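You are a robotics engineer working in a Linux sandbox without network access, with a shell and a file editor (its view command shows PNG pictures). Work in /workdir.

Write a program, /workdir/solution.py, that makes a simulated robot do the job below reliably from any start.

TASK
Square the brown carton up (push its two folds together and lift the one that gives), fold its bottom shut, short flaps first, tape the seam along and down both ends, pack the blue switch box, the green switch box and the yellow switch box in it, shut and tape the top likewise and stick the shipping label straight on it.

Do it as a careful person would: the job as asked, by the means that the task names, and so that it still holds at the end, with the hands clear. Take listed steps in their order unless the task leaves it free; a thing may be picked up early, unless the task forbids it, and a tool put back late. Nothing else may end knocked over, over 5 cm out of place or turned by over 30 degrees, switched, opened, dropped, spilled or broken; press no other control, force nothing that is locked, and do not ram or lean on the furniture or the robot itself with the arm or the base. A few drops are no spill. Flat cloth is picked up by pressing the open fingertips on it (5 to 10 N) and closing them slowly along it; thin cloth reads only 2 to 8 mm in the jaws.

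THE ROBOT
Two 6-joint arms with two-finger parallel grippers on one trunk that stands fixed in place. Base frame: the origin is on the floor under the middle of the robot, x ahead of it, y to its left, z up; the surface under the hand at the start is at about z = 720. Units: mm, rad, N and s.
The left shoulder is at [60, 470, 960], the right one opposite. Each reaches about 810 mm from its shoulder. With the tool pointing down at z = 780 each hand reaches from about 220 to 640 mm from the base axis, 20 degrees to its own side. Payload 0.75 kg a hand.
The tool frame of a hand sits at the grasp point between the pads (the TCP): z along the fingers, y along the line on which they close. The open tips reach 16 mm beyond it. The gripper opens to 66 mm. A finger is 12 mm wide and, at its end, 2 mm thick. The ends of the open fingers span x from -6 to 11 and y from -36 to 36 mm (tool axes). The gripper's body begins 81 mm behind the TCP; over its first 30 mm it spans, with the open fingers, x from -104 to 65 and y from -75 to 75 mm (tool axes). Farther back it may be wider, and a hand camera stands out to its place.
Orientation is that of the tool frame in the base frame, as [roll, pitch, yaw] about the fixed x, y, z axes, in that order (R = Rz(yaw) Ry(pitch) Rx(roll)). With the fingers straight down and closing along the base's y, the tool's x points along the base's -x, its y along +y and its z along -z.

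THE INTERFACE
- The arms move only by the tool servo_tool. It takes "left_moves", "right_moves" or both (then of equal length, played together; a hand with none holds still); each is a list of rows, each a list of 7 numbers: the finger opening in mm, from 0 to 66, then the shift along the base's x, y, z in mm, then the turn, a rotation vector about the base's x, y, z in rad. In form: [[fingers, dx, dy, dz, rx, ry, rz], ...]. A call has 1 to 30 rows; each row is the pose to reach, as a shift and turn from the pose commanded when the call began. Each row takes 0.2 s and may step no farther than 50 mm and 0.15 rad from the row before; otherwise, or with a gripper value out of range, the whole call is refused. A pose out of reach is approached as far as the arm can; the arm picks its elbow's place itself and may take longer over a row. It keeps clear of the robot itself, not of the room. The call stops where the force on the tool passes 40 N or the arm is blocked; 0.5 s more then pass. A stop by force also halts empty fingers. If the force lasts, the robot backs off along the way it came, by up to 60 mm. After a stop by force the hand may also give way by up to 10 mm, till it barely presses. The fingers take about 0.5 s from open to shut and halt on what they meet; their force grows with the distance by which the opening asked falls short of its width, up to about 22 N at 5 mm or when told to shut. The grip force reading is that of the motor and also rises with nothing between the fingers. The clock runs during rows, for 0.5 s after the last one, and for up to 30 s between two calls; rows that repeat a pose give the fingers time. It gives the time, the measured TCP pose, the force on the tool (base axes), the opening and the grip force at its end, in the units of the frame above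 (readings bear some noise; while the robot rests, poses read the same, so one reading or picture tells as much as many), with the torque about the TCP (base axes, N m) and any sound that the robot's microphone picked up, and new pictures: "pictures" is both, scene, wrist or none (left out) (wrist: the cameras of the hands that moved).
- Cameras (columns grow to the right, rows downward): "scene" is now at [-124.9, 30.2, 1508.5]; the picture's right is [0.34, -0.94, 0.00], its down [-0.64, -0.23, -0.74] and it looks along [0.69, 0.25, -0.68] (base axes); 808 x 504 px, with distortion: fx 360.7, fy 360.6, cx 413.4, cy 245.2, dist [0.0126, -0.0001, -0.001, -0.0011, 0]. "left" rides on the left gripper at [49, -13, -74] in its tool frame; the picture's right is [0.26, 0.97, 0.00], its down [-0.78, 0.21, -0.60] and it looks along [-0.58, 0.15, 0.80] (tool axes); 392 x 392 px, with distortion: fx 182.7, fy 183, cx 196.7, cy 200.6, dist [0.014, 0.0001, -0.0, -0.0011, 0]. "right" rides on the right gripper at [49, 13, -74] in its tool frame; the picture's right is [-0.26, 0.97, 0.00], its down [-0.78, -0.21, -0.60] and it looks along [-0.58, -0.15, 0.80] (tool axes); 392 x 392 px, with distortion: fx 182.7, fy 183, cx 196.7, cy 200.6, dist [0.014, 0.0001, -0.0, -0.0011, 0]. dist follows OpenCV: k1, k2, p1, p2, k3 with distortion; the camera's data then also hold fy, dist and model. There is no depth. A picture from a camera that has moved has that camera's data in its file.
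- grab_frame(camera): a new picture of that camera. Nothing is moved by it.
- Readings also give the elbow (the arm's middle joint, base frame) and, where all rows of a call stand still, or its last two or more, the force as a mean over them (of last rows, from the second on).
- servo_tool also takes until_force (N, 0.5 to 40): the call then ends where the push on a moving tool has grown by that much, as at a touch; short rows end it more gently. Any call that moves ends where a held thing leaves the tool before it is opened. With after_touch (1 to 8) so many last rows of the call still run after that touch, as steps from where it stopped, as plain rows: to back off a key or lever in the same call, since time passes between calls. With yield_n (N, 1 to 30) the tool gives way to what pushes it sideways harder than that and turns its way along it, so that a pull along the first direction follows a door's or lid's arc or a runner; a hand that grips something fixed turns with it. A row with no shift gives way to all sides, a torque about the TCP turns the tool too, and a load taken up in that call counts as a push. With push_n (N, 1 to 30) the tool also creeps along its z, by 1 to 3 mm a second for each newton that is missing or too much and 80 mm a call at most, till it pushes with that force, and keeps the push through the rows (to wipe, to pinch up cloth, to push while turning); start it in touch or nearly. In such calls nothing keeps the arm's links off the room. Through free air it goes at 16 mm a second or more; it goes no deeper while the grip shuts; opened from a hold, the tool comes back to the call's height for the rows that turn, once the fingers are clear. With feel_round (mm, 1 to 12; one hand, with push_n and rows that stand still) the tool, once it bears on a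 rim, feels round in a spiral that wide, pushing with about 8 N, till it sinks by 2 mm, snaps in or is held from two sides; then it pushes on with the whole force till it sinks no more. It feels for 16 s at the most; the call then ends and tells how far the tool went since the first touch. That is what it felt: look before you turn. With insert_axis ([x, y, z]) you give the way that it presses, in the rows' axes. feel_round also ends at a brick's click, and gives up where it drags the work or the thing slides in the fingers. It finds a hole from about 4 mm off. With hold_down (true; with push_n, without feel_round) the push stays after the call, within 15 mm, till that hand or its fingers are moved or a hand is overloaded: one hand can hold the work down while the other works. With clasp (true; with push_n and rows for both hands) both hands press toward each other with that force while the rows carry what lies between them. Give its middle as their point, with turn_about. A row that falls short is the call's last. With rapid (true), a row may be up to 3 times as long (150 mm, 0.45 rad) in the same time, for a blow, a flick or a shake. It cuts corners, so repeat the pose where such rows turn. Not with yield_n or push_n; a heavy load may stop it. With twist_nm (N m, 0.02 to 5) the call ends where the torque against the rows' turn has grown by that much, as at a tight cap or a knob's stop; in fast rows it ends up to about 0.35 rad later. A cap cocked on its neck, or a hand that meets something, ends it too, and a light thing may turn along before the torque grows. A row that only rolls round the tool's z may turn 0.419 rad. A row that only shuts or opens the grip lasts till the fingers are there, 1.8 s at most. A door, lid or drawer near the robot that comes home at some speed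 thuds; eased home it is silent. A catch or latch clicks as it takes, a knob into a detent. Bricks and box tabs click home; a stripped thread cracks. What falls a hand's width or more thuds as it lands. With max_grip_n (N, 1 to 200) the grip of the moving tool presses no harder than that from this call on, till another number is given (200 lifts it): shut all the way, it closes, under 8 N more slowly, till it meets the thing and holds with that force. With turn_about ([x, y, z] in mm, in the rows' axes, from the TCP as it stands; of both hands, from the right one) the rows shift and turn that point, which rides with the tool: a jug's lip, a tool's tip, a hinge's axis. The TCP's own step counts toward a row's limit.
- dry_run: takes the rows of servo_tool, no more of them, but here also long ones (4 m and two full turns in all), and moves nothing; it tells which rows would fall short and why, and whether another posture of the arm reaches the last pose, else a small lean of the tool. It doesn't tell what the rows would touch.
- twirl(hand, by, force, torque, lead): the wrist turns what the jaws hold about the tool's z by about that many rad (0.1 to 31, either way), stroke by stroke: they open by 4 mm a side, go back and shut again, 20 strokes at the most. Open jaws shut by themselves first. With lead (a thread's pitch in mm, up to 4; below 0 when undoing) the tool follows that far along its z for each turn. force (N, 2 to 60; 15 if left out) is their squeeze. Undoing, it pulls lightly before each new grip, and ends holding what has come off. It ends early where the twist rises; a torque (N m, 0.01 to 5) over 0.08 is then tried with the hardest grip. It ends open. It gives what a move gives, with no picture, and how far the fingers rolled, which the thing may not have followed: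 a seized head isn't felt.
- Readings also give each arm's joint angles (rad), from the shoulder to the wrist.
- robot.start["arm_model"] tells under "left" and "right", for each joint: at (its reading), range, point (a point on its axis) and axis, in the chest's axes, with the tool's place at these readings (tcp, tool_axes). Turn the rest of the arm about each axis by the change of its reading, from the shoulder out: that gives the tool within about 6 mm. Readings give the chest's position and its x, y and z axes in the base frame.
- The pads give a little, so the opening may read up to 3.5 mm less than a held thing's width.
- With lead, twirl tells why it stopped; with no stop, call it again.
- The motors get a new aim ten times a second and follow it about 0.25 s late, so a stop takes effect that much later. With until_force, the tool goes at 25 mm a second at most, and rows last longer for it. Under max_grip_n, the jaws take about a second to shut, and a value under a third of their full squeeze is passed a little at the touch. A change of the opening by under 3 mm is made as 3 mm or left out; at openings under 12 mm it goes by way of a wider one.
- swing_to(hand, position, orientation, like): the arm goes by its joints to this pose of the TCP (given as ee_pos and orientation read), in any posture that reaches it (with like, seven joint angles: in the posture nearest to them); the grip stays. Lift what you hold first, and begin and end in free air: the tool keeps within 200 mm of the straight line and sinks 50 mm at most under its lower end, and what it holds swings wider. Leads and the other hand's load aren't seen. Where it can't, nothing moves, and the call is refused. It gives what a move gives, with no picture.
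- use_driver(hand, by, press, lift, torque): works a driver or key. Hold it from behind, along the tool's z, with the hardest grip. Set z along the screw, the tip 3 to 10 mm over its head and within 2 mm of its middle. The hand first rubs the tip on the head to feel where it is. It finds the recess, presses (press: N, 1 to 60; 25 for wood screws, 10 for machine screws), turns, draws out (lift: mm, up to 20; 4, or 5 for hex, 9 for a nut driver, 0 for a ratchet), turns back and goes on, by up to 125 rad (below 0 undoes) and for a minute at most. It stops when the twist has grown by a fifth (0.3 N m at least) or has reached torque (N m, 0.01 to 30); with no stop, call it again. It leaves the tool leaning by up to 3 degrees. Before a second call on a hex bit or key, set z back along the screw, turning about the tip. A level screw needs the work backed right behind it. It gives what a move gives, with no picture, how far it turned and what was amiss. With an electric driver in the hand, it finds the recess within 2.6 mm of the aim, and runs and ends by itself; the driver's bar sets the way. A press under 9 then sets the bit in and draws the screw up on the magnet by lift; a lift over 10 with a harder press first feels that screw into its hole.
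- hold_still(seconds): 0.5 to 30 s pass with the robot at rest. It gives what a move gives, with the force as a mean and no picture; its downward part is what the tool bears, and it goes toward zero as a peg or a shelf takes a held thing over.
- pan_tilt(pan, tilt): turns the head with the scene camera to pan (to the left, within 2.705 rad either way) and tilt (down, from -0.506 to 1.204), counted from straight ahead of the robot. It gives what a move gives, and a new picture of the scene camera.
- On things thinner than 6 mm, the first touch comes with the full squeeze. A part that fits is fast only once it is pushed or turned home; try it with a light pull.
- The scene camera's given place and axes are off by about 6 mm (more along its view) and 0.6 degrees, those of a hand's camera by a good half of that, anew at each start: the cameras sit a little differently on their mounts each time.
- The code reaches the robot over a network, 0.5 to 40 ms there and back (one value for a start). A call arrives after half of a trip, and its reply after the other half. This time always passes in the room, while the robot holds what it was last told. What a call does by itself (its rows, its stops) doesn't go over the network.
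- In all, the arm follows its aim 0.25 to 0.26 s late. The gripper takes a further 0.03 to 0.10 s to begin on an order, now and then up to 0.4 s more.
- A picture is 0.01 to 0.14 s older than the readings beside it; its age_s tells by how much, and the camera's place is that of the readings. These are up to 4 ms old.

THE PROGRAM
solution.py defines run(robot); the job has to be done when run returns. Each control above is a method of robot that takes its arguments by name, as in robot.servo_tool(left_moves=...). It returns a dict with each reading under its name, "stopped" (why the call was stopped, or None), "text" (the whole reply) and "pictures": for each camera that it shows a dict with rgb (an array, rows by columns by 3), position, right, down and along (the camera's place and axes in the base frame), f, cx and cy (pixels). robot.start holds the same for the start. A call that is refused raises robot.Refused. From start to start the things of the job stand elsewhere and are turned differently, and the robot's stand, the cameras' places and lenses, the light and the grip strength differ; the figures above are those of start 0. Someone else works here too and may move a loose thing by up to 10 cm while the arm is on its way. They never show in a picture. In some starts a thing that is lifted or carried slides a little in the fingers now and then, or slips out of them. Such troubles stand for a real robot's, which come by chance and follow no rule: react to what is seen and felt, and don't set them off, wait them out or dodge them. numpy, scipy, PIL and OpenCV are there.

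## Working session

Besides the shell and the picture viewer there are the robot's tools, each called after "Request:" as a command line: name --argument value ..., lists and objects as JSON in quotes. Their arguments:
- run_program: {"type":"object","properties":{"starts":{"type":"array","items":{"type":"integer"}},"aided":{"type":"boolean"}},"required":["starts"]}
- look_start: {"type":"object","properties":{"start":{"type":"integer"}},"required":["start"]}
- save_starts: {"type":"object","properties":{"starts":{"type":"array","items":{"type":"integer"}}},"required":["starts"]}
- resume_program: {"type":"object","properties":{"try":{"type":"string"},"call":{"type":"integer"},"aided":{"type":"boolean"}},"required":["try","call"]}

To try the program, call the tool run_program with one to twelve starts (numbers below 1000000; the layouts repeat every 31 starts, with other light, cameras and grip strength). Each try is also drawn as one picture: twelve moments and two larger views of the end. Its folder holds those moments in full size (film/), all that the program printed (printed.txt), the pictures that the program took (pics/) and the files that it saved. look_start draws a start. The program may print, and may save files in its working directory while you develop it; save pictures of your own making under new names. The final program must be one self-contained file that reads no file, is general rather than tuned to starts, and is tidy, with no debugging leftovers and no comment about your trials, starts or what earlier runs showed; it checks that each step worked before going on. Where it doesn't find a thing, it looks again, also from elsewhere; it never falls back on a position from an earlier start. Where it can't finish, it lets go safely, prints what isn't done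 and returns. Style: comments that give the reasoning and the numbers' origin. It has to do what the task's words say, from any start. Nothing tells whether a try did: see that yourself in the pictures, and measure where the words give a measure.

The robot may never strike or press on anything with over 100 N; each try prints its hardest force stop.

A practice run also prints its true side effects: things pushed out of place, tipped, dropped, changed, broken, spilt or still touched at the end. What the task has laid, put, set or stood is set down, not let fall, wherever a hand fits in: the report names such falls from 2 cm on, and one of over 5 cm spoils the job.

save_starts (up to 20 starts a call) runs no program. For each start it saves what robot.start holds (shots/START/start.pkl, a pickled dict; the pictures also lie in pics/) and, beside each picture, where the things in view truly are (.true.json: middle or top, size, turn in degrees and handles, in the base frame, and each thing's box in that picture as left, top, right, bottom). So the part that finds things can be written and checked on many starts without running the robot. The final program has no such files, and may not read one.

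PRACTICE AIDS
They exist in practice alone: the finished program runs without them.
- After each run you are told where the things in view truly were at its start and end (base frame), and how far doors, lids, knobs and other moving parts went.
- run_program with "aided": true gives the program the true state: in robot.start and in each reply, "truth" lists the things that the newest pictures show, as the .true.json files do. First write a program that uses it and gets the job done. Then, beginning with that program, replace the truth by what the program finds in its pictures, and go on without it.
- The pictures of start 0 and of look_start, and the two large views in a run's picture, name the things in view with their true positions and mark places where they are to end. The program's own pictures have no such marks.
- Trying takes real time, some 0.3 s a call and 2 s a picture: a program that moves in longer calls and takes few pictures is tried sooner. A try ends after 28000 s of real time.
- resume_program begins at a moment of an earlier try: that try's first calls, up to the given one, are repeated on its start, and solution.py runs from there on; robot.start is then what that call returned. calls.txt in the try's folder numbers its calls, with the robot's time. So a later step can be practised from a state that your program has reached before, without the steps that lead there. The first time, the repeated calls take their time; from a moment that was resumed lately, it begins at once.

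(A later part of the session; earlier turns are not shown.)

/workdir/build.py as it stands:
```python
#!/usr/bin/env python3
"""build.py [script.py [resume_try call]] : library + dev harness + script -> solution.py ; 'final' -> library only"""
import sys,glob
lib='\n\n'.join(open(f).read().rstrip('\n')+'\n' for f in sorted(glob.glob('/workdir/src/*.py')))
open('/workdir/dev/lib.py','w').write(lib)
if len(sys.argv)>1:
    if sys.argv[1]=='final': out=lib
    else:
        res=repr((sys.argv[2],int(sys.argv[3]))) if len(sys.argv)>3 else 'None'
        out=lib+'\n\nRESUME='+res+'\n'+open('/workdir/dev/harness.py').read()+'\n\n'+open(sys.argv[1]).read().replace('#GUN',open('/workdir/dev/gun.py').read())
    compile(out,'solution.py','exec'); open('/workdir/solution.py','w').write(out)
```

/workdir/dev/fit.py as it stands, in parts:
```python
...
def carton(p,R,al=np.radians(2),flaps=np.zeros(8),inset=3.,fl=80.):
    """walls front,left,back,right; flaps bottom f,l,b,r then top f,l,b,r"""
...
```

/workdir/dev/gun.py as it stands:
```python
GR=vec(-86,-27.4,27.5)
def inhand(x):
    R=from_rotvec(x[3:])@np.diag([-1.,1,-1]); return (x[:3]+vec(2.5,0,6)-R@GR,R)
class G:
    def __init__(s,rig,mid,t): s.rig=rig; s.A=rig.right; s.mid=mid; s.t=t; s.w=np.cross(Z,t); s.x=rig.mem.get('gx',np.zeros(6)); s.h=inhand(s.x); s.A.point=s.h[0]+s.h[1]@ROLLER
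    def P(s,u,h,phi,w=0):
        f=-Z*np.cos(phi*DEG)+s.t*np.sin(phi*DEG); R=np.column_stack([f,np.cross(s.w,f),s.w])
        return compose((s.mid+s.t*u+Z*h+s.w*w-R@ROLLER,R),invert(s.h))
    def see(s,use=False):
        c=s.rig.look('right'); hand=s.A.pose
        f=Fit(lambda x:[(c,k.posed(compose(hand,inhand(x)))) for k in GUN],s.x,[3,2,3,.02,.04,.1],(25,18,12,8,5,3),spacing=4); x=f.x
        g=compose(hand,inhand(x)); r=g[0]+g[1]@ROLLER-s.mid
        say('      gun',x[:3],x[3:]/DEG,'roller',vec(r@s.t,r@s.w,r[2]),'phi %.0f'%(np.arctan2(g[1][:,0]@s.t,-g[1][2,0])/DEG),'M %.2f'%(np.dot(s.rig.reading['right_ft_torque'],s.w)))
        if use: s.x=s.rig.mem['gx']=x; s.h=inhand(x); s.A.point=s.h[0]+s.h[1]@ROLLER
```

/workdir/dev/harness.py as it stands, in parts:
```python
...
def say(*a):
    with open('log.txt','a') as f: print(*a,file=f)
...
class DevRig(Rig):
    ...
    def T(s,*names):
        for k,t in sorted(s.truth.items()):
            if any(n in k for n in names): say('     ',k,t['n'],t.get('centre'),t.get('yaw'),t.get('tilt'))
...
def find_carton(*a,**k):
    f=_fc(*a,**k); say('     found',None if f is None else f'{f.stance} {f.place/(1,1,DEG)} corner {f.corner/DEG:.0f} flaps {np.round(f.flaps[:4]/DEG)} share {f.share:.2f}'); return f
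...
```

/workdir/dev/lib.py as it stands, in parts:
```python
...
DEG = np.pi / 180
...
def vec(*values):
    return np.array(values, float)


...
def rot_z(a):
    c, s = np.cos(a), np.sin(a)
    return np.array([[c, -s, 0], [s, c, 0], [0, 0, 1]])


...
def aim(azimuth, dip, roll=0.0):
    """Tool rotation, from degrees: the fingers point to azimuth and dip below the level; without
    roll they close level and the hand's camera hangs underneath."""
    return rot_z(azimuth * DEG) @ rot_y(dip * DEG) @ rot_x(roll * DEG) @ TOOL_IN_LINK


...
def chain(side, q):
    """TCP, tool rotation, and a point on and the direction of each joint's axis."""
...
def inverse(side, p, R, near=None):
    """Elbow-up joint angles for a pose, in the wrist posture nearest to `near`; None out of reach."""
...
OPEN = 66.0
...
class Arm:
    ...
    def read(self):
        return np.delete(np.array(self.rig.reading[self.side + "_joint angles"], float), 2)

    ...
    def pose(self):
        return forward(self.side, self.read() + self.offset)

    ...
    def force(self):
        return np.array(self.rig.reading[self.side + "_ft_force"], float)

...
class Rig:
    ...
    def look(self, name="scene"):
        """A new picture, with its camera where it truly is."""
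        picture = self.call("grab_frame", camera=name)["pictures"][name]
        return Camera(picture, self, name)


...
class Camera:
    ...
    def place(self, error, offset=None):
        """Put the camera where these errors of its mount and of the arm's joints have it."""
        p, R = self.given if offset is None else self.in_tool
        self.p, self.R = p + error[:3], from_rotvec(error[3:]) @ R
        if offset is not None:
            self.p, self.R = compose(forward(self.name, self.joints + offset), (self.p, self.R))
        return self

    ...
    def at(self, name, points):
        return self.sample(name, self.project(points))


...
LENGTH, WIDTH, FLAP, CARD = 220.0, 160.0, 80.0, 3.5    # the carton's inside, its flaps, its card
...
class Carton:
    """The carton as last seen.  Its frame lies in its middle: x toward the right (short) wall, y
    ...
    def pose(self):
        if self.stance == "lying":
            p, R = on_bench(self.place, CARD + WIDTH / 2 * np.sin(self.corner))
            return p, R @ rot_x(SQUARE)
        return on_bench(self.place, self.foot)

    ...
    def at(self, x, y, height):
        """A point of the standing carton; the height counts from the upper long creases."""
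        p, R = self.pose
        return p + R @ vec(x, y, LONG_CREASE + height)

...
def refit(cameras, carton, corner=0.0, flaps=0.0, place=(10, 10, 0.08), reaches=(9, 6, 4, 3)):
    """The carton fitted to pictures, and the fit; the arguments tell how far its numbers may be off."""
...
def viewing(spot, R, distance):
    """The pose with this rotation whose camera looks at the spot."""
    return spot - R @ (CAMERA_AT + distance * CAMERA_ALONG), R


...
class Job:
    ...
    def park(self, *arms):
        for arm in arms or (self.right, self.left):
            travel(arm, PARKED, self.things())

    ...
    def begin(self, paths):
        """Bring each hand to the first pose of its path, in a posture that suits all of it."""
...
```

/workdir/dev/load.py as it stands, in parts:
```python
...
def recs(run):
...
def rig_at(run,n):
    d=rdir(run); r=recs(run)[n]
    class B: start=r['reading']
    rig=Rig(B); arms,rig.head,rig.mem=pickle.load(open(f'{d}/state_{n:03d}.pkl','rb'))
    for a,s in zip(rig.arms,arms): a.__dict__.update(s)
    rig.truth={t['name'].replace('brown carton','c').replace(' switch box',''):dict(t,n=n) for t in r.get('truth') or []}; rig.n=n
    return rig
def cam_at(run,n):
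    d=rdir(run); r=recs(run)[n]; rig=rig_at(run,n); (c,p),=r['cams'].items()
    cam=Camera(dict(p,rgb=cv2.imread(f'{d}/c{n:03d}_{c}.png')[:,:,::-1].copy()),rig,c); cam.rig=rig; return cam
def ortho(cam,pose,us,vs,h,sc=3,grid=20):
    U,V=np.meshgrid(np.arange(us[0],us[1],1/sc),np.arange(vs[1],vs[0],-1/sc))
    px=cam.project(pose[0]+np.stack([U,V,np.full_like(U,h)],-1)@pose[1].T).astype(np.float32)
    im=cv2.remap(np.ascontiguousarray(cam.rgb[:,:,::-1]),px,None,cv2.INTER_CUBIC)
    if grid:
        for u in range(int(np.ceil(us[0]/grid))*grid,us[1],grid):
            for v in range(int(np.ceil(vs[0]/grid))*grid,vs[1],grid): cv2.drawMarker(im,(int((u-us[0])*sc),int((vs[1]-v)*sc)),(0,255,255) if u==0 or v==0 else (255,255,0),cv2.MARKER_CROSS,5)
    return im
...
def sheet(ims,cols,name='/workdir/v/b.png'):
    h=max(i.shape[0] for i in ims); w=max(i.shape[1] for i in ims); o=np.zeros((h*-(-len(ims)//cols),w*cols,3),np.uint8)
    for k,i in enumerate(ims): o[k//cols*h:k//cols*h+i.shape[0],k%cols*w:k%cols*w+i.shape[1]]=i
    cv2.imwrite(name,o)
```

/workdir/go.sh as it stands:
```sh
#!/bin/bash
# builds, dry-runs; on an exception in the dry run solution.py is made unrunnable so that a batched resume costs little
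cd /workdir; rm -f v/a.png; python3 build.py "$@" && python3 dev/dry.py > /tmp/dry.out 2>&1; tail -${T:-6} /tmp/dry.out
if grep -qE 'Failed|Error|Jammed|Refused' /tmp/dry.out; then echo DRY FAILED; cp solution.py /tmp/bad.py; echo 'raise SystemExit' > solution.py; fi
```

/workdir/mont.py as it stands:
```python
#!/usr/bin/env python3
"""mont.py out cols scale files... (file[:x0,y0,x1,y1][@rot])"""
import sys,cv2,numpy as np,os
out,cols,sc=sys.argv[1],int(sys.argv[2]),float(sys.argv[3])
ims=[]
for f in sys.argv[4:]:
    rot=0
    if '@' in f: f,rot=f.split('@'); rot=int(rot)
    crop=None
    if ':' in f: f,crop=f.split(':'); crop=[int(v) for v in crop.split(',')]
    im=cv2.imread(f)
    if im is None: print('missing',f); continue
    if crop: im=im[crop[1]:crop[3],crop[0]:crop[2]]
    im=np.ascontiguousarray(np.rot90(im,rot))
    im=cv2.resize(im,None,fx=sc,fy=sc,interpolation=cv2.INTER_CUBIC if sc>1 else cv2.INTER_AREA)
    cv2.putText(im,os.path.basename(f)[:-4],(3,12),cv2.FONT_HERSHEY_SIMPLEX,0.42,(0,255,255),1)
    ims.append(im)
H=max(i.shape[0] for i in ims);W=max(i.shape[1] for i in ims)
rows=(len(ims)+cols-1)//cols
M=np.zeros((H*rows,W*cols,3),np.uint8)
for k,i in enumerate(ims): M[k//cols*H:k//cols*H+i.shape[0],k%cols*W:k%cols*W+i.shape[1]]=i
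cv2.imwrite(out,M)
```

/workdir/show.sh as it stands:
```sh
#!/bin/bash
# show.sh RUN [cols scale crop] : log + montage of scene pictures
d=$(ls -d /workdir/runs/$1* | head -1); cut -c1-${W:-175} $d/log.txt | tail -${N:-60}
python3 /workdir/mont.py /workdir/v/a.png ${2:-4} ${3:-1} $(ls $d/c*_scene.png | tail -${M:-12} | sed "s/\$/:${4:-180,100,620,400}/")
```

```bash
cd /workdir; N=100 W=135 M=36 ./show.sh 072 9 0.55 320,70,580,330
```

```text
   T#383 91 b 90 90 90 90 t -6 99 -3 101 @ 409 -198 772 y-67 t90
#384 old_long_flaps L 321 -158 868 e -6 -1 1 a2 F -6 9 8 w2 |  
   T#385 91 b 90 90 90 90 t -6 99 16 101 @ 409 -198 772 y-67 t90
#386 old_long_flaps L 336 -153 859 e -3 -2 0 a1 F -7 13 12 w2 |  
   T#387 91 b 90 90 90 90 t -6 100 39 102 @ 410 -199 772 y-67 t90
#388 old_long_flaps L 347 -148 845 e -3 -1 -2 a1 F -0 -1 12 w2 |  
   T#389 90 b 90 ? 90 90 t -6 100 62 102 @ 410 -199 772 y-67 t90
#390 old_long_flaps R 466 -167 892 e 3 -1 -1 a0 F 4 2 0 w66 |  
   T#391 90 b 90 90 90 ? t -6 88 62 88 @ 410 -198 772 y-67 t90
#392 old_long_flaps L 348 -148 843 e -1 -1 -4 a2 F -8 8 14 w3 | R 445 -177 890 e 1 -3 -2 a1 F 7 4 1 w66 |  
   T#393 90 b 90 90 90 ? t 12 88 64 88 @ 410 -199 772 y-67 t90
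#394 old_long_flaps L 348 -148 842 e -1 -1 -5 a3 F -7 8 12 w3 | R 428 -183 884 e 2 -2 -1 a0 F 8 4 3 w66 |  
   T#395 90 b 90 90 90 ? t 27 88 65 88 @ 410 -199 772 y-67 t90
#396 old_long_flaps L 348 -149 844 e -1 -1 -3 a3 F -5 6 13 w3 | R 413 -190 872 e 2 -3 -1 a0 F 7 3 3 w66 |  
   T#397 90 b 90 90 90 ? t 44 88 65 88 @ 410 -199 772 y-67 t90
#398 old_long_flaps L 348 -149 845 e -1 -1 -2 a2 F -1 1 6 w2 | R 411 -191 849 e -0 -3 -4 a1 F 0 -1 12 w66 |  
   T#399 90 b 90 90 90 ? t 63 88 63 88 @ 410 -199 772 y-67 t90
#400 old_long_flaps L 346 -149 845 e -3 -2 -2 a1 F -4 7 6 w12 |  
   T#401 90 b 90 90 90 ? t 63 88 63 88 @ 410 -199 772 y-67 t90
#402 old_long_flaps L 333 -89 851 e -2 -2 -2 a0 F 2 -3 -4 w14 |  
   T#403 90 b 90 90 90 ? t 63 88 64 88 @ 410 -199 772 y-67 t90
#404 old_long_flaps R 412 -190 824 e 1 -3 -2 a0 F 2 1 19 w65 |  
   T#405 90 b 90 90 90 ? t 90 90 90 90 @ 410 -199 772 y-67 t90
#406 old_long_flaps L 389 -134 835 e 0 2 -2 a0 F -3 4 1 w66 |  
   T#407 90 b 90 90 90 ? t 90 90 90 90 @ 410 -199 772 y-67 t90
#408 old_long_flaps L 391 -138 829 e 3 -2 -1 a1 F -3 3 18 w66 |  
   T#409 90 b 90 90 90 ? t 90 90 90 90 @ 410 -199 772 y-67 t90
#410 flaps.back_off R 413 -187 900 e 1 0 4 a0 F -1 0 -2 w66 |  
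   T#411 90 b 90 90 90 90 t 90 90 90 90 @ 410 -199 772 y-67 t90
#414 etch_gun.begin R 410 -452 857 e 0 -0 1 a0 F 3 1 0 w50 |  
   T#415 90 b 90 90 90 ? t 90 90 90 90 @ 410 -199 772 y-67 t90
   T#416 90 b ? ? ? ? t 90 90 90 90 @ 410 -199 772 
gun place [ 488.4 -433.9  353.6] [ 486.8 -433.9  353.1] 0.6823529411764706
#418 fetch_gun R 407 -450 788 e -0 0 2 a1 F 0 1 1 w50 |  
#419 fetch_gun R 405 -451 736 e -2 -1 -0 a1 F -0 1 1 w50 |  
#420 fetch_gun R 405 -452 735 e -2 -1 -1 a1 F -4 -0 3 w22 |  
   tight 421 fetch_gun.back_off r furn -18 arms 226 things 99
#421 h_gun.back_off R 409 -451 838 e 1 -1 2 a0 F 1 0 -8 w22 |  
   T#422 90 b ? ? ? ? t 90 90 90 90 @ 410 -199 772 
      gun [ 2.6 -1.7 -1.8  0.2] 0.51 0.8947368421052632 0.9245644885443738
   T#423 90 b ? ? ? ? t 90 90 90 90 @ 410 -199 772 
refit [ 414.5 -197.9  -67. ] 0.8046511627906977
   T#427 90 b ? ? ? ? t 90 90 90 90 @ 410 -199 772 
      gun [ 1.1  0.2 -1.2  0.6] 0.52 0.896551724137931 0.8783385259113217
#428 tape R 544 -472 858 e 1 -2 3 a1 F 2 -1 -8 w22 |  
   !429 heard: rip
#429 tape.roll R 540 -461 858 e 0 2 3 a2 F 2 -3 -6 w22 |  
   T#430 90 b ? ? ? ? t 90 90 90 90 @ 410 -199 772 
#431 tape.roll R 540 -458 901 e 0 5 -1 a3 F 3 -4 -8 w22 |  
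   T#432 90 b ? ? ? ? t 90 90 90 90 @ 410 -199 772 
#433 tape.roll R 531 -439 955 e -1 5 3 a1 F 2 -0 -6 w22 |  
   T#434 90 b ? ? ? ? t 90 90 90 90 @ ? 
#435 tape.roll R 489 -345 1013 e 0 -1 -1 a1 F 2 -0 -5 w22 |  
   T#436 90 b ? ? ? ? t 90 90 90 ? @ ? 
   !437 heard: snap, rip
#437 tape.roll R 469 -298 1021 e -0 -1 -1 a1 F 2 -0 0 w22 |  
   T#438 90 b ? ? ? ? t 90 90 90 ? @ ? 
   !439 heard: rip, rip
#439 tape.roll R 429 -198 1022 e 2 -2 -2 a1 F -0 -2 6 w22 |  
   T#440 90 b ? ? ? ? t 90 90 90 ? @ ? 
#441 tape L 440 -104 836 e 3 1 -1 a1 F -5 4 2 w0 |  
#442 tape L 438 -109 830 e 1 -4 -1 a1 F -3 3 18 w0 |  
   !443 heard: rip, rip
#443 tape.roll R 399 -125 1022 e 3 -2 -1 a1 F -1 -2 5 w22 |  
   T#444 90 b ? ? ? ? t 90 90 90 ? @ ? 
   !445 heard: rip
#445 tape.roll R 372 -61 1016 e 3 -2 -4 a2 F -1 -3 4 w22 |  
   T#446 90 b ? ? ? ? t 90 90 90 90 @ ? 
#447 tape.roll R 328 35 974 e -0 -1 -1 a2 F -1 -3 -2 w22 |  
   T#448 90 b ? ? ? ? t 90 90 90 90 @ ? 
   tight 449 tape.roll r furn -17 arms -9 things 249
#449 tape.roll R 310 80 900 e 0 0 0 a2 F -0 -5 -3 w22 |  
   T#450 90 b ? ? ? ? t 90 90 90 90 @ ? 
   !451 heard: rip
   tight 451 tape.roll r furn -16 arms -11 things 250
#451 tape.roll R 313 75 904 e 2 -1 4 a3 F -0 7 -6 w22 |  
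   T#452 90 b ? ? ? ? t 90 90 90 90 @ ? 
   tight 453 tape.roll r furn -16 arms -17 things 250
#453 tape.roll R 318 64 905 e 2 -1 5 a2 F -1 7 -6 w22 |  
   T#454 90 b ? ? ? ? t 90 90 90 90 @ ? 
   tight 455 tape.roll r furn -12 arms -21 things 250
#455 tape.roll R 326 47 904 e 3 -2 5 a3 F -0 8 -5 w22 |  
   T#456 90 b ? ? ? ? t 90 90 90 90 @ ? 
   T#457 90 b ? ? ? ? t 90 90 90 90 @ ? 
      gun [ 1.7 -2.5 -1.1  0.7] 0.64 0.875 0.7256367969763466
   !458 heard: snap
   tight 458 tape r furn -10 arms -18 things 246
#458 tape R 312 75 1047 e 2 -4 0 a2 F 0 1 -7 w22 |  
#459 tape.back_off L 436 -107 871 e -1 -2 0 a0 F 6 -5 -3 w0 |  
['rip', 'snap', 'rip', 'rip', 'rip', 'rip', 'rip', 'rip', 'rip', 'snap']
   T#460 90 b ? ? ? ? t 90 90 90 90 @ ? 
      gun [ 3.3 -2.4 -0.3  1. ] 0.66 0.875 0.7016648749695513
   tight 464 put_gun_back r furn -17 arms 260 things 99
#464 put_gun_back R 404 -453 749 e -0 -2 0 a0 F 0 -0 -3 w22 |  
   tight 465 put_gun_back r furn -32 arms 261 things 99
#465 put_gun_back R 402 -452 735 e -3 -1 1 a1 F -3 -0 14 w22 |  
#466 put_gun_back R 402 -452 732 e -3 -2 -1 a1 F -0 0 0 w50 |  
#467 _back.back_off R 406 -451 835 e 2 -0 1 a0 F -0 0 -2 w50 |  
   T#472 b ? ? ? ? t ? ? 90 90 @ ? y-67 t90
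calls 472 sim 765 real 384 cpu 10
```

View /workdir/v/a.png

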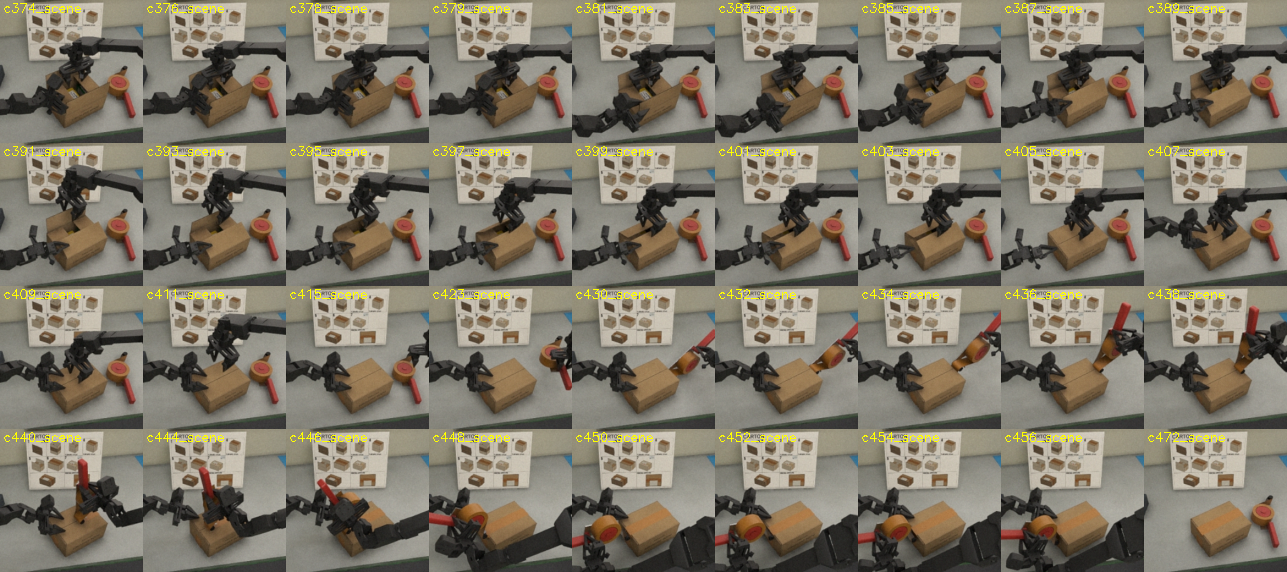

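```bash
cd /workdir; cat > dev/t10.py <<'E'
def main(rig,job):
    job.find_carton(within=40.0, turn=8); c=job.carton
    for arm,x,az in ((job.right,113,180),(job.left,-113,0)):
        for dip,d in ((70,230),(95,260)):
            job.begin({arm:[(*viewing(c.at(x*(1 if dip<80 else 0.7),0,-15),aim(c.place[2]/DEG+az,dip),d),OPEN)]}); rig.look(arm.side)
        job.park(arm)
    rig.look(); say(job.places['label']/(1,1,DEG))
E
T=40 ./go.sh dev/t10.py 072_start1 471
```

```text
", line 1783, in main
", line 1062, in begin
sol.Failed: the left hand cannot reach its work
calls 480 sim 765 real 1 cpu 2
DRY FAILED
```

Request:
resume_program --try "072_start1" --call 471 --aided true

```text
start 1: the program ran to its end; ended at 765 s after 0 calls; force stops 0; side effects: none; picture: runs/073_start1/film.png
truly, at the start (base frame, mm): blue switch box middle [446.0, 123.0, 743.0], turned 10.0 degrees; brown carton inside top [331.0, -77.0, 803.0], turned -87.0 degrees; green switch box middle [434.0, 207.0, 743.0], turned 2.0 degrees; yellow switch box middle [428.0, 296.0, 743.0], turned 9.0 degrees; shipping label middle [609.0, 221.0, 795.0], turned -105.0 degrees; brown carton left wall middle [373.0, -44.0, 728.0], turned to 2.0 degrees (shut 90.0, open 0.0); brown carton left bottom flap middle [286.0, -49.0, 728.0], turned to 0.0 degrees (shut 90.0, open 0.0); brown carton front bottom flap middle [284.0, -80.0, 722.0], turned to 0.0 degrees (shut 90.0, open 0.0); brown carton left top flap middle [461.0, -39.0, 728.0], turned to 0.0 degrees (shut 90.0, open 0.0); brown carton front top flap middle [466.0, -69.0, 722.0], turned to 0.0 degrees (shut 90.0, open 0.0); brown carton back wall middle [385.0, -234.0, 731.0], turned to 178.0 degrees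 (shut 90.0, open 0.0); brown carton back bottom flap middle [293.0, -239.0, 731.0], turned to 0.0 degrees (shut 90.0, open 0.0); brown carton back top flap middle [476.0, -229.0, 731.0], turned to 0.0 degrees (shut 90.0, open 0.0); label feeder middle [634.0, 214.0, 757.0], turned -105.0 degrees
truly, at the end (base frame, mm): brown carton middle [485.0, -167.0, 772.0], turned -67.0 degrees; shipping label middle [609.0, 221.0, 795.0], turned -105.0 degrees; red tape gun middle [441.0, -441.0, 749.0], turned -9.0 degrees; brown carton right top flap middle [438.0, -264.0, 819.0], turned to 90.0 degrees (shut 90.0, open 0.0); brown carton right wall middle [454.0, -302.0, 772.0], turned to 90.5 degrees (shut 90.0, open 0.0); brown carton back top flap middle [372.0, -214.0, 823.0], turned to 90.2 degrees (shut 90.0, open 0.0)
truly, parts that move: brown carton left wall turns from 90 (shut) to 0 (open) degrees: 2 at the start, 2 to 90.6 on the way, 90.5 at the end; brown carton left bottom flap turns from 90 (shut) to 0 (open) degrees: 0 at the start, 0 to 89.7 on the way, 89.7 at the end; brown carton front bottom flap turns from 90 (shut) to 0 (open) degrees: 0 at the start, 0 to 90.1 on the way, 90 at the end; brown carton left top flap turns from 90 (shut) to 0 (open) degrees: 0 at the start, 0 to 99.9 on the way, 90 at the end; brown carton front top flap turns from 90 (shut) to 0 (open) degrees: 0 at the start, -5.5 to 90.3 on the way, 90.3 at the end; brown carton back wall turns from 90 (shut) to 0 (open) degrees: 178 at the start, 89.4 to 178 on the way, 89.5 at the end; brown carton back bottom flap turns from 90 (shut) to 0 (open) degrees: 0 at the start, 0 to 90 on the way, 90 at the end; brown carton back top flap turns from 90 (shut) to 0 (open) degrees: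 0 at the start, -2.6 to 90.3 on the way, 90.2 at the end
```

```bash
cd /workdir; d=$(ls -d runs/073*); cat $d/log.txt | cut -c1-150; python3 mont.py v/a.png 3 1 $(ls $d/c*_right.png $d/c*_left.png) $(ls $d/c*_scene.png | tail -1):300,100,692,400
```

```text
missing cat: runs/073_start1/log.txt: No such file or directory
ls: cannot access 'runs/073_start1/c*_right.png': No such file or directory
ls: cannot access 'runs/073_start1/c*_left.png': No such file or directory
ls: cannot access 'runs/073_start1/c*_scene.png': No such file or directory
[ WARN:0@0.017] global loadsave.cpp:275 findDecoder imread_(''): can't open/read file: check file path/integrity
Traceback (most recent call last):
  File "/workdir/mont.py", line 18, in <module>
    H=max(i.shape[0] for i in ims);W=max(i.shape[1] for i in ims)
ValueError: max() iterable argument is empty
```

View /workdir/v/a.png

```text
The path /workdir/v/a.png does not exist. Please provide a valid path.
```

```bash
cd /workdir; sed -i 's/((job.right,113,180),(job.left,-113,0))/((job.right,113,180),)/' dev/t10.py; T=40 ./go.sh dev/t10.py 072_start1 471
```

```text
[611.2 224.3 -15.1]
calls 478 sim 765 real 0 cpu 2
```

Request:
resume_program --try "072_start1" --call 471 --aided true

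```text
start 1: the program ran to its end; ended at 777 s after 8 calls; force stops 0; side effects: none; picture: runs/074_start1/film.png
truly, at the start (base frame, mm): blue switch box middle [446.0, 123.0, 743.0], turned 10.0 degrees; brown carton inside top [331.0, -77.0, 803.0], turned -87.0 degrees; green switch box middle [434.0, 207.0, 743.0], turned 2.0 degrees; yellow switch box middle [428.0, 296.0, 743.0], turned 9.0 degrees; shipping label middle [609.0, 221.0, 795.0], turned -105.0 degrees; brown carton left wall middle [373.0, -44.0, 728.0], turned to 2.0 degrees (shut 90.0, open 0.0); brown carton left bottom flap middle [286.0, -49.0, 728.0], turned to 0.0 degrees (shut 90.0, open 0.0); brown carton front bottom flap middle [284.0, -80.0, 722.0], turned to 0.0 degrees (shut 90.0, open 0.0); brown carton left top flap middle [461.0, -39.0, 728.0], turned to 0.0 degrees (shut 90.0, open 0.0); brown carton front top flap middle [466.0, -69.0, 722.0], turned to 0.0 degrees (shut 90.0, open 0.0); brown carton back wall middle [385.0, -234.0, 731.0], turned to 178.0 degrees (shut 90.0, open 0.0); brown carton back bottom flap middle [293.0, -239.0, 731.0], turned to 0.0 degrees (shut 90.0, open 0.0); brown carton back top flap middle [476.0, -229.0, 731.0], turned to 0.0 degrees (shut 90.0, open 0.0); label feeder middle [634.0, 214.0, 757.0], turned -105.0 degrees
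truly, at the end (base frame, mm): brown carton middle [485.0, -167.0, 772.0], turned -67.0 degrees; shipping label middle [609.0, 221.0, 795.0], turned -105.0 degrees; red tape gun middle [441.0, -441.0, 749.0], turned -9.0 degrees; brown carton right top flap middle [438.0, -264.0, 819.0], turned to 90.0 degrees (shut 90.0, open 0.0); brown carton right wall middle [454.0, -302.0, 772.0], turned to 90.5 degrees (shut 90.0, open 0.0); brown carton back top flap middle [372.0, -214.0, 823.0], turned to 90.2 degrees (shut 90.0, open 0.0)
truly, parts that move: brown carton left wall turns from 90 (shut) to 0 (open) degrees: 2 at the start, 2 to 90.5 on the way, 90.5 at the end; brown carton left bottom flap turns from 90 (shut) to 0 (open) degrees: 0 at the start, 0 to 0 on the way, 0 at the end; brown carton front bottom flap turns from 90 (shut) to 0 (open) degrees: 0 at the start, 0 to 0 on the way, 0 at the end; brown carton left top flap turns from 90 (shut) to 0 (open) degrees: 0 at the start, 0 to 90 on the way, 90 at the end; brown carton front top flap turns from 90 (shut) to 0 (open) degrees: 0 at the start, 0 to 90.3 on the way, 90.3 at the end; brown carton back wall turns from 90 (shut) to 0 (open) degrees: 178 at the start, 89.5 to 178 on the way, 89.5 at the end; brown carton back bottom flap turns from 90 (shut) to 0 (open) degrees: 0 at the start, 0 to 0 on the way, 0 at the end; brown carton back top flap turns from 90 (shut) to 0 (open) degrees: 0 at the start, 0 to 90.2 on the way, 90.2 at the end
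```

```bash
cd /workdir; d=$(ls -d runs/074*); cat $d/log.txt | cut -c1-150; python3 mont.py v/a.png 3 1.1 $(ls $d/c*_right.png) $(ls $d/c*_scene.png | tail -1):300,100,692,400
```

```text
   T#472 90 b ? ? ? ? t ? ? 90 90 @ ? y-67 t90
     found standing [ 413.9 -199.   -66.4] corner 90 flaps [90. 90. 90. 90.] share 0.92
#474 begin R 509 -406 870 e 4 1 1 a0 F -4 0 0 w66 |  
   T#475 90 b ? ? ? ? t 90 90 90 90 @ 410 -198 772 y-67 t90
   T#477 90 b ? ? ? ? t 90 90 90 90 @ 410 -198 772 y-67 t90
   T#479 90 b ? ? ? ? t ? ? 90 90 @ ? y-67 t90
[611.2 224.3 -15.1]
calls 479 sim 777 real 19 cpu 2
```

View /workdir/v/a.png

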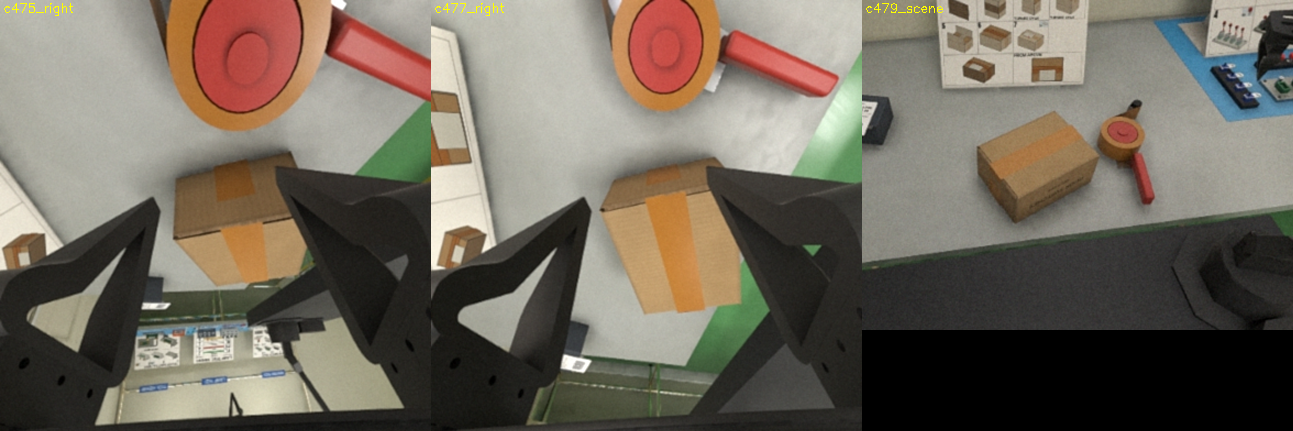

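```bash
cd /workdir; python3 build.py; cat > /tmp/a.py <<'E'
from load import *
for run,ns in (('072_start1',range(428,458)),('064_start1',range(123,160))):
    print(run)
    for n in ns:
        r=recs(run).get(n)
        if not r or r['what']!='servo_tool' or 'tape' not in r['where']: continue
        rig=rig_at(run,n); a=rig.right; c=rig.mem['job']['carton'][1]; ang=c['place'][2]; Rc=rot_z(ang)
        pt=lambda P:P[0]+P[1]@a.point
        cmd=inverse('right',*a.sent,a.read())
        print(n,r['where'][-9:],'dq',np.round((a.read()+a.offset-a.goal)/DEG,1),'cmd-read',np.round((cmd-a.read())/DEG,1),'roller e',(pt(a.pose)-pt(a.target))@Rc,'at',(pt(a.pose)-vec(*c['place'][:2],0))@Rc,'F',a.force@Rc,r.get('heard'))
E
cd dev; python3 /tmp/a.py 2>&1 || PYTHONPATH=/workdir/dev python3 /tmp/a.py
```

```text
Traceback (most recent call last):
  File "/tmp/a.py", line 1, in <module>
    from load import *
ModuleNotFoundError: No module named 'load'Traceback (most recent call last):
  File "/tmp/a.py", line 1, in <module>
    from load import *
  File "/workdir/dev/load.py", line 2, in <module>
    from lib import *
  File "/workdir/dev/lib.py", line 3, in <module>
    import cv2
ModuleNotFoundError: No module named 'cv2'
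```

```bash
cd /workdir; cp /tmp/a.py dev/a.py; python3 dev/a.py
```

```text
072_start1
428 tape dq [-0.5 -0.5 -0.2 -0.8  0.3 -0.4] cmd-read [ 0.5 -1.9  0.3  1.2 -1.   0.3] roller e [ 3.4 -0.8  0.3] at [138.   -1.9 774.1] F [ 1.9  1.6 -7.9] None
429 tape.roll dq [ 0.1 -0.3 -0.1 -0.4 -0.1 -1.6] cmd-read [ 1.6 -1.9  0.4  0.  -0.6  1.8] roller e [ 1.4  0.1 -2.9] at [127.9  -1.1 770.9] F [ 3.9  0.7 -5.9] rip
431 tape.roll dq [ 0.5  0.1 -0.2 -0.3  0.1 -3.1] cmd-read [ 1.2 -2.3  0.4 -0.3 -0.5  3.6] roller e [  0.7  -0.3 -10. ] at [127.3  -1.4 810.7] F [ 4.8  1.6 -7.8] None
433 tape.roll dq [ 0.4 -0.4 -0.1 -0.8 -0.1 -0. ] cmd-read [ 0.4 -1.8  0.1  1.  -0.2  0.1] roller e [-3.9 -1.   1.5] at [122.7  -2.1 839. ] F [ 1.4  1.9 -6.3] None
435 tape.roll dq [ 0.  -0.1  0.   0.4  0.6 -0.2] cmd-read [ 0.  -1.5 -0.1 -0.2 -0.6 -0.1] roller e [ 1.1 -1.2 -1.3] at [107.6  -2.4 836.2] F [ 1.3  1.8 -4.8] None
437 tape.roll dq [-0.2 -0.1  0.1 -0.1  0.4  0.5] cmd-read [ 0.3 -0.9 -0.1  0.2 -0.2 -0.8] roller e [-0.2 -2.1 -1.3] at [ 96.4  -3.3 836.2] F [0.9 1.3 0.2] snap, rip
439 tape.roll dq [-0.4  0.5 -0.1 -0.3 -0.4 -0.6] cmd-read [ 0.5  0.1 -0.5  0.5  0.3  0.4] roller e [ 5.7  1.9 -1.8] at [  6.8   0.5 835.7] F [ 2.  -1.2  5.7] rip, rip
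441 tape dq [-0.3  0.6 -0.2 -0.2 -0.6 -0.6] cmd-read [ 0.4 -0.  -0.4  0.4  0.4  0.4] roller e [ 4.9  2.5 -1.6] at [  5.9   1.1 835.9] F [ 1.3 -2.1  5.7] None
442 tape dq [-0.3  0.6 -0.2 -0.1 -0.6 -0.5] cmd-read [ 0.4 -0.  -0.4  0.3  0.4  0.2] roller e [ 4.6  2.4 -1.7] at [  5.6   1.  835.8] F [ 2.4 -1.5  5.3] None
443 tape.roll dq [-0.6  0.2 -0.  -0.3  0.2 -0.7] cmd-read [ 0.7  0.4 -0.5  0.5 -0.4  0.5] roller e [ 6.3  1.6 -1.3] at [-62.6  -0.  836.2] F [ 1.8 -1.5  4.7] rip, rip
445 tape.roll dq [-0.6  0.4  0.2 -0.5  0.1 -1.2] cmd-read [ 0.7  0.  -0.9  0.7 -0.3  1.1] roller e [ 9.3  1.5 -2.3] at [-97.1  -0.2 835.2] F [ 2.8 -1.8  3.7] rip
447 tape.roll dq [ 0.  -0.   0.1  0.3 -0.   1.5] cmd-read [ 0.  -0.5 -1.3 -0.7 -0.5 -1.8] roller e [-3.  -1.6 -4.3] at [-131.4   -3.4  828.4] F [ 2.8 -2.1 -2.1] None
449 tape.roll dq [ 0.   0.1 -0.4  0.5 -0.   1.2] cmd-read [ 0.1 -0.7 -0.7 -0.9 -0.6 -1.5] roller e [-2.6 -0.7 -4.7] at [-131.    -2.5  812.1] F [ 4.2 -1.9 -3. ] None
451 tape.roll dq [-0.1 -0.5 -0.1  0.5 -0.1  2.1] cmd-read [-1.4 -2.4  0.2 -0.8 -0.8 -2.3] roller e [-2.3 -0.  -3.6] at [-126.8   -1.8  813.1] F [-7.   2.5 -6.5] rip
453 tape.roll dq [-0.2 -0.5 -0.1  0.1 -0.2  1.5] cmd-read [-1.3 -2.3  0.2 -0.4 -0.7 -1.8] roller e [-2.3  1.5 -0.1] at [-126.7   -0.3  795.6] F [-6.4  1.7 -6.1] None
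455 tape.roll dq [-0.4 -0.6  0.3 -0.1 -0.2  2.3] cmd-read [-1.1 -2.1 -0.1 -0.2 -0.7 -2.7] roller e [-2.4  2.3 -1.1] at [-126.9    0.5  772.7] F [-7.5  2.6 -5.1] None
064_start1
129 tape dq [ 0.2 -0.4 -0.  -0.   0.2 -0.6] cmd-read [-0.1 -1.9 -0.1  0.5 -0.9  0.5] roller e [0.4 0.6 0.2] at [134.6   1.6 852.2] F [ 2.2  2.4 -7.2] None
130 tape.roll dq [ 0.4 -0.   0.  -0.1 -0.  -1.7] cmd-read [ 1.3 -2.2  0.2 -0.  -0.8  1.9] roller e [-0.7  0.  -4.9] at [125.5   1.  847.1] F [ 5.7  1.8 -6.8] rip
131 tape.roll dq [ 0.6 -0.4  0.1 -0.4  0.2 -2.7] cmd-read [ 1.1 -1.8 -0.8  0.1 -0.7  3.3] roller e [-0.7 -1.  -7.3] at [125.5  -0.1 891.7] F [ 4.2  0.9 -6.8] rip
132 tape.roll dq [ 0.7 -0.1 -0.1 -0.3 -0.3 -0.1] cmd-read [ 0.1 -2.1 -0.1  0.4 -0.1  0.2] roller e [-5.8 -0.   0.6] at [120.5   0.9 916.4] F [ 2.2  3.  -6.4] None
133 tape.roll dq [-0.5 -0.1 -0.1 -0.8  0.4  0.6] cmd-read [ 0.5 -1.4 -0.3  1.  -0.5 -0.9] roller e [ 3.3 -1.7 -0.6] at [109.5  -1.  915.1] F [ 1.2  2.9 -4.6] None
134 tape.roll dq [-0.3 -0.2  0.2 -0.1 -0.   0.4] cmd-read [ 0.3 -0.8 -0.2  0.2  0.3 -0.7] roller e [ 0.9 -1.1 -0.3] at [ 97.1  -0.5 915.4] F [0.6 3.  0.2] rip
135 tape.roll dq [-0.8  0.2 -0.  -0.6  0.1 -0.1] cmd-read [ 0.9  0.4 -0.6  0.8 -0.2 -0.1] roller e [ 7.4  1.9 -1.2] at [  8.1   1.6 914.6] F [ 2.9 -1.4  6.5] rip, rip
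136 tape dq [-0.6  0.4 -0.3 -0.1 -0.  -0.8] cmd-read [ 0.6  0.3 -0.3  0.2 -0.1  0.6] roller e [ 6.6  2.3 -0.6] at [  7.3   2.  915.1] F [ 2.2 -2.2  5. ] None
137 tape dq [-0.6  0.5 -0.3  0.1 -0.  -0.8] cmd-read [ 0.6  0.2 -0.3  0.1 -0.1  0.6] roller e [ 6.5  2.1 -1.6] at [  7.2   1.8 914.1] F [ 1.4 -1.8  5.6] None
138 tape.roll dq [-0.6  0.3 -0.3  0.1  0.3 -1. ] cmd-read [ 0.7  0.3 -0.3  0.1 -0.4  0.9] roller e [ 6.4  2.1 -0.8] at [-62.9   1.1 914.9] F [ 2.5 -2.2  5.5] rip, rip
139 tape.roll dq [-0.6  0.4 -0.  -0.3  0.3 -1.3] cmd-read [ 0.6  0.  -0.7  0.6 -0.5  1.2] roller e [ 7.8  2.4 -1.6] at [-98.9   1.1 914.1] F [ 1.9 -2.6  3.7] rip
140 tape.roll dq [-0.   0.3 -0.   0.1 -0.2  1.7] cmd-read [ 0.1 -0.7 -1.2 -0.6 -0.3 -2. ] roller e [-3.4 -0.3 -5.5] at [-132.2   -1.9  905.5] F [ 3.5 -2.2 -3.4] None
141 tape.roll dq [-0.2 -0.   0.3 -0.1  0.2  1.9] cmd-read [ 0.2 -0.5 -1.5 -0.8 -0.8 -2.2] roller e [-1.1  0.4 -6.7] at [-129.8   -1.1  888.3] F [ 3.  -2.  -2.9] None
142 tape.roll dq [-0.1 -0.3  0.2  0.1 -0.   2.8] cmd-read [-1.5 -2.6 -0.2 -0.7 -0.7 -3. ] roller e [-2.9 -0.2 -6.7] at [-127.7   -1.7  888.3] F [-7.2  2.2 -6.1] rip
143 tape.roll dq [-0.2  0.   0.4 -0.3  0.1  3.3] cmd-read [-1.2 -0.5 -1.2 -0.2 -1.  -3.5] roller e [ -2.3   0.9 -10.6] at [-127.    -0.6  863.4] F [-0.6 -1.6 -1.8] rip
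144 tape.roll dq [-0.1 -0.4  0.6 -0.2  0.2  3. ] cmd-read [-1.3 -0.  -1.4 -0.2 -1.  -3.2] roller e [-2.2  0.  -7.5] at [-127.    -1.5  844.5] F [-1.7 -1.1 -1.8] None
146 tape dq [ 0.1 -0.8  0.2  0.3  0.1  1.2] cmd-read [-0.2 -2.1 -1.4 -0.9 -0.1 -1.5] roller e [-3.9 -1.8  1.5] at [-179.6   -4.4  982.3] F [-1.   0.7 -5.2] snap
147 .back_off dq [ 0.1 -0.8  0.2  0.3  0.   1.2] cmd-read [-0.2 -2.1 -1.4 -0.9  0.  -1.5] roller e [-3.5 -2.   1.6] at [-179.2   -4.6  982.4] F [-1.3  0.2 -5.8] None
```

```bash
cd /workdir; cat > dev/a.py <<'E'
from load import *
np.set_printoptions(precision=3)
for side in ('right','left'):
  D=[];T=[]
  for run in ('072_start1','064_start1','071_start1','069_start1','061_start1','053_start1'):
    for n,r in recs(run).items():
        if r['what']!='servo_tool' or r['stopped']: continue
        try: rig=rig_at(run,n)
        except Exception: continue
        a=getattr(rig,side); q=a.read(); cmd=inverse(side,*a.sent,q)
        if cmd is None or abs(q[4])<0.25: continue
        p,R,pts,ax=chain(side,q); F=a.force; M=np.array(r['reading'][side+'_ft_torque'])
        tau=(ax*(M+np.cross(p-pts,F)/1000)).sum(1)
        # modelled sag taken out
        w=[(0.25,0.3*pts[1]+0.7*pts[2],2),(0.33,0.4*pts[2]+0.6*pts[3],3),(0.48,pts[3]+R@vec(-10,0,90),6)]; g=np.zeros(6)
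        for kg,c,j in w: g[:j]+=(np.cross(c-pts,-9.81*kg*Z)*ax).sum(1)[:j]/1000
        D.append(np.r_[cmd-q,g]); T.append(tau)
  D=np.array(D);T=np.array(T); print(side,len(D))
  for j in range(6):
    A=np.c_[-T[:,j],-D[:,6+j],np.ones(len(D))]; x=np.linalg.lstsq(A,D[:,j],rcond=None)[0]
    print(j,x*1e3,'res',np.std(A@x-D[:,j])*1e3,'tau range',T[:,j].min(),T[:,j].max())
  for j in (3,4,5):
    o=np.argsort(T[:,j]); k=np.r_[o[:8],o[-8:]]; print(j,[(round(T[i,j],2),round(D[i,j]*1e3)) for i in k])
E
python3 dev/a.py | sed 's/np.float64//g'
```

```text
right 336
0 [12.56   0.     0.997] res 5.029718107821418 tau range -7.126469897612137 2.3634020403207536
1 [  5.159  -0.519 -14.923] res 9.942964354789906 tau range -9.945717798306303 3.9701971783405026
2 [4.235 4.182 2.108] res 7.415192051439431 tau range -6.3102579968126165 2.1675842626048825
3 [10.572 21.23   1.193] res 5.858518212728246 tau range -2.0918078627288947 1.2132109770299049
4 [ 2.465 12.616 -2.19 ] res 6.2746375719898815 tau range -1.9121614127850861 2.0650564543681194
5 [ 82.868 -68.225   1.754] res 7.9011167274386365 tau range -0.5448741481107857 0.7020589550633142
3 [((-2.09), 30), ((-1.47), 23), ((-1.27), 18), ((-1.24), 15), ((-0.96), 10), ((-0.87), 16), ((-0.72), 8), ((-0.71), 9), ((0.98), -14), ((1.02), -12), ((1.06), -15), ((1.07), -15), ((1.09), -5), ((1.09), -16), ((1.1), -6), ((1.21), -16)]
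4 [((-1.91), 3), ((-1.89), 4), ((-1.88), 12), ((-1.87), 7), ((-1.64), 2), ((-1.52), 3), ((-1.43), 4), ((-1.24), -4), ((1.72), -11), ((1.73), -17), ((1.74), -12), ((1.82), -14), ((1.91), -19), ((2.03), -13), ((2.04), -7), ((2.07), -13)]
5 [((-0.54), 44), ((-0.54), 57), ((-0.51), 64), ((-0.51), 62), ((-0.46), 34), ((-0.36), 28), ((-0.35), 32), ((-0.33), 21), ((0.55), -61), ((0.57), -52), ((0.58), -52), ((0.58), -40), ((0.61), -47), ((0.62), -55), ((0.64), -52), ((0.7), -57)]
left 335
0 [10.659  0.     1.292] res 6.148991595156787 tau range -5.536418464011062 3.2402334817233696
1 [ 3.814  2.956 -5.564] res 8.944069684469856 tau range -16.180866732606628 5.322248937363962
2 [ 4.271  0.834 -7.545] res 8.64858956624481 tau range -9.460127007021956 7.926009915150097
3 [11.426 14.178 -0.299] res 6.946154444795588 tau range -1.8712885938126154 3.32396187033834
4 [ 5.82  15.303  1.772] res 5.197552866118547 tau range -3.2249939207211766 3.318005013614922
5 [94.807 84.175 -0.257] res 9.550673863335629 tau range -0.23443484091336428 0.4115554754747619
3 [((-1.87), 27), ((-1.36), 19), ((-1.12), 13), ((-1.08), 13), ((-0.88), 6), ((-0.63), 10), ((-0.53), 9), ((-0.51), 14), ((3.05), -29), ((3.05), -27), ((3.06), -28), ((3.08), -28), ((3.13), -27), ((3.19), -27), ((3.24), -28), ((3.32), -28)]
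4 [((-3.22), 15), ((-2.82), 10), ((-2.72), 11), ((-2.58), 16), ((-2.44), 6), ((-2.4), 8), ((-2.34), 7), ((-2.21), 7), ((1.2), -6), ((1.28), -11), ((1.35), -10), ((1.48), -10), ((1.79), -10), ((1.81), -15), ((2.46), -18), ((3.32), -23)]
5 [((-0.23), 39), ((-0.2), 32), ((-0.11), 14), ((-0.1), 6), ((-0.1), 25), ((-0.09), -1), ((-0.08), -6), ((-0.07), 14), ((0.22), -19), ((0.23), -21), ((0.25), -15), ((0.3), -29), ((0.33), -40), ((0.34), -35), ((0.37), -40), ((0.41), -42)]
```

```bash
cd /workdir; cat > dev/a.py <<'E'
from load import *
np.set_printoptions(precision=2)
def prof(camera,carton):
    lines={'top':[(x,CARD/2) for x in range(-100,101,20)],'left':[(-113.5,h) for h in range(-6,-100,-8)],'right':[(113.5,h) for h in range(-6,-100,-8)]}
    for k,l in lines.items():
        pts=np.array([[carton.at(x,y,h) for y in (-10,0,10,-50,-42,42,50)] for x,h in l])
        hue=camera.at('hue',pts); d=np.median(hue[:,:3],1)-np.median(hue[:,3:],1)
        print(' ',k,d[:,1],'|',d[:,0].mean().round(2))
for run,n in (('074_start1',475),('074_start1',479),('064_start1',159),('072_start1',411)):
    while recs(run)[n]['what']!='grab_frame': n+=1
    c=cam_at(run,n); C=Carton('lying',(0,0,0)); C.__dict__.update(c.rig.mem['job']['carton'][1]); print(run,n,c.name); C=refit([c],C)[0] if c.name=='scene' else C; prof(c,C)
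E
python3 dev/a.py
```

```text
074_start1 475 right
  top [0.24 0.22 0.21 0.23 0.21 0.22 0.25 0.26 0.27 0.3  0.34] | 0.16
  left [0.22 0.22 0.23 0.21 0.22 0.24 0.23 0.24 0.24 0.24 0.22 0.2 ] | 0.14
  right [-0.01  0.    0.    0.    0.06  0.37  0.38  0.35  0.35  0.31  0.29  0.32] | 0.11
074_start1 479 scene
  top [0.17 0.15 0.13 0.16 0.15 0.14 0.14 0.16 0.15 0.14 0.15] | 0.13
  left [0.2  0.16 0.08 0.02 0.04 0.05 0.09 0.1  0.11 0.12 0.13 0.13] | 0.09
  right [ 0.19  0.16  0.13  0.12  0.   -0.05 -0.05 -0.06 -0.06 -0.07 -0.08 -0.07] | 0.01
064_start1 159 scene
  top [0.16 0.15 0.14 0.15 0.14 0.15 0.13 0.14 0.11 0.13 0.14] | 0.12
  left [ 0.16  0.11  0.08  0.1   0.09  0.08  0.07  0.07  0.04 -0.01 -0.05  0.  ] | 0.08
  right [ 0.21  0.12  0.12  0.06 -0.05 -0.05 -0.03 -0.04 -0.07 -0.09 -0.08 -0.04] | -0.0
072_start1 411 scene
  top [-0.26 -0.07  0.04 -0.    0.01  0.01  0.   -0.01  0.06  0.13  0.09] | -0.01
  left [-0.17 -0.08  0.04  0.11  0.17  0.19  0.22  0.24  0.22  0.17  0.14  0.13] | 0.11
  right [0.03 0.01 0.04 0.02 0.01 0.02 0.02 0.03 0.01 0.   0.01 0.01] | 0.0
```

```bash
cd /workdir; cat > dev/a.py <<'E'
from load import *
ims=[]
for run,n in (('074_start1',479),('064_start1',159)):
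    while recs(run)[n]['what']!='grab_frame': n+=1
    c=cam_at(run,n); C=Carton('lying',(0,0,0)); C.__dict__.update(c.rig.mem['job']['carton'][1]); C=refit([c],C)[0]
    R=C.pose[1]; pose=(C.at(-113.5,0,0),np.column_stack([-R[:,1],Z,-R[:,0]]))
    im=ortho(c,pose,(-100,100),(-130,30),0,2.5,0); ims.append(np.clip(im*1.8,0,255).astype(np.uint8))
sheet(ims,2)
E
python3 dev/a.py
```

```text
(no output)
```

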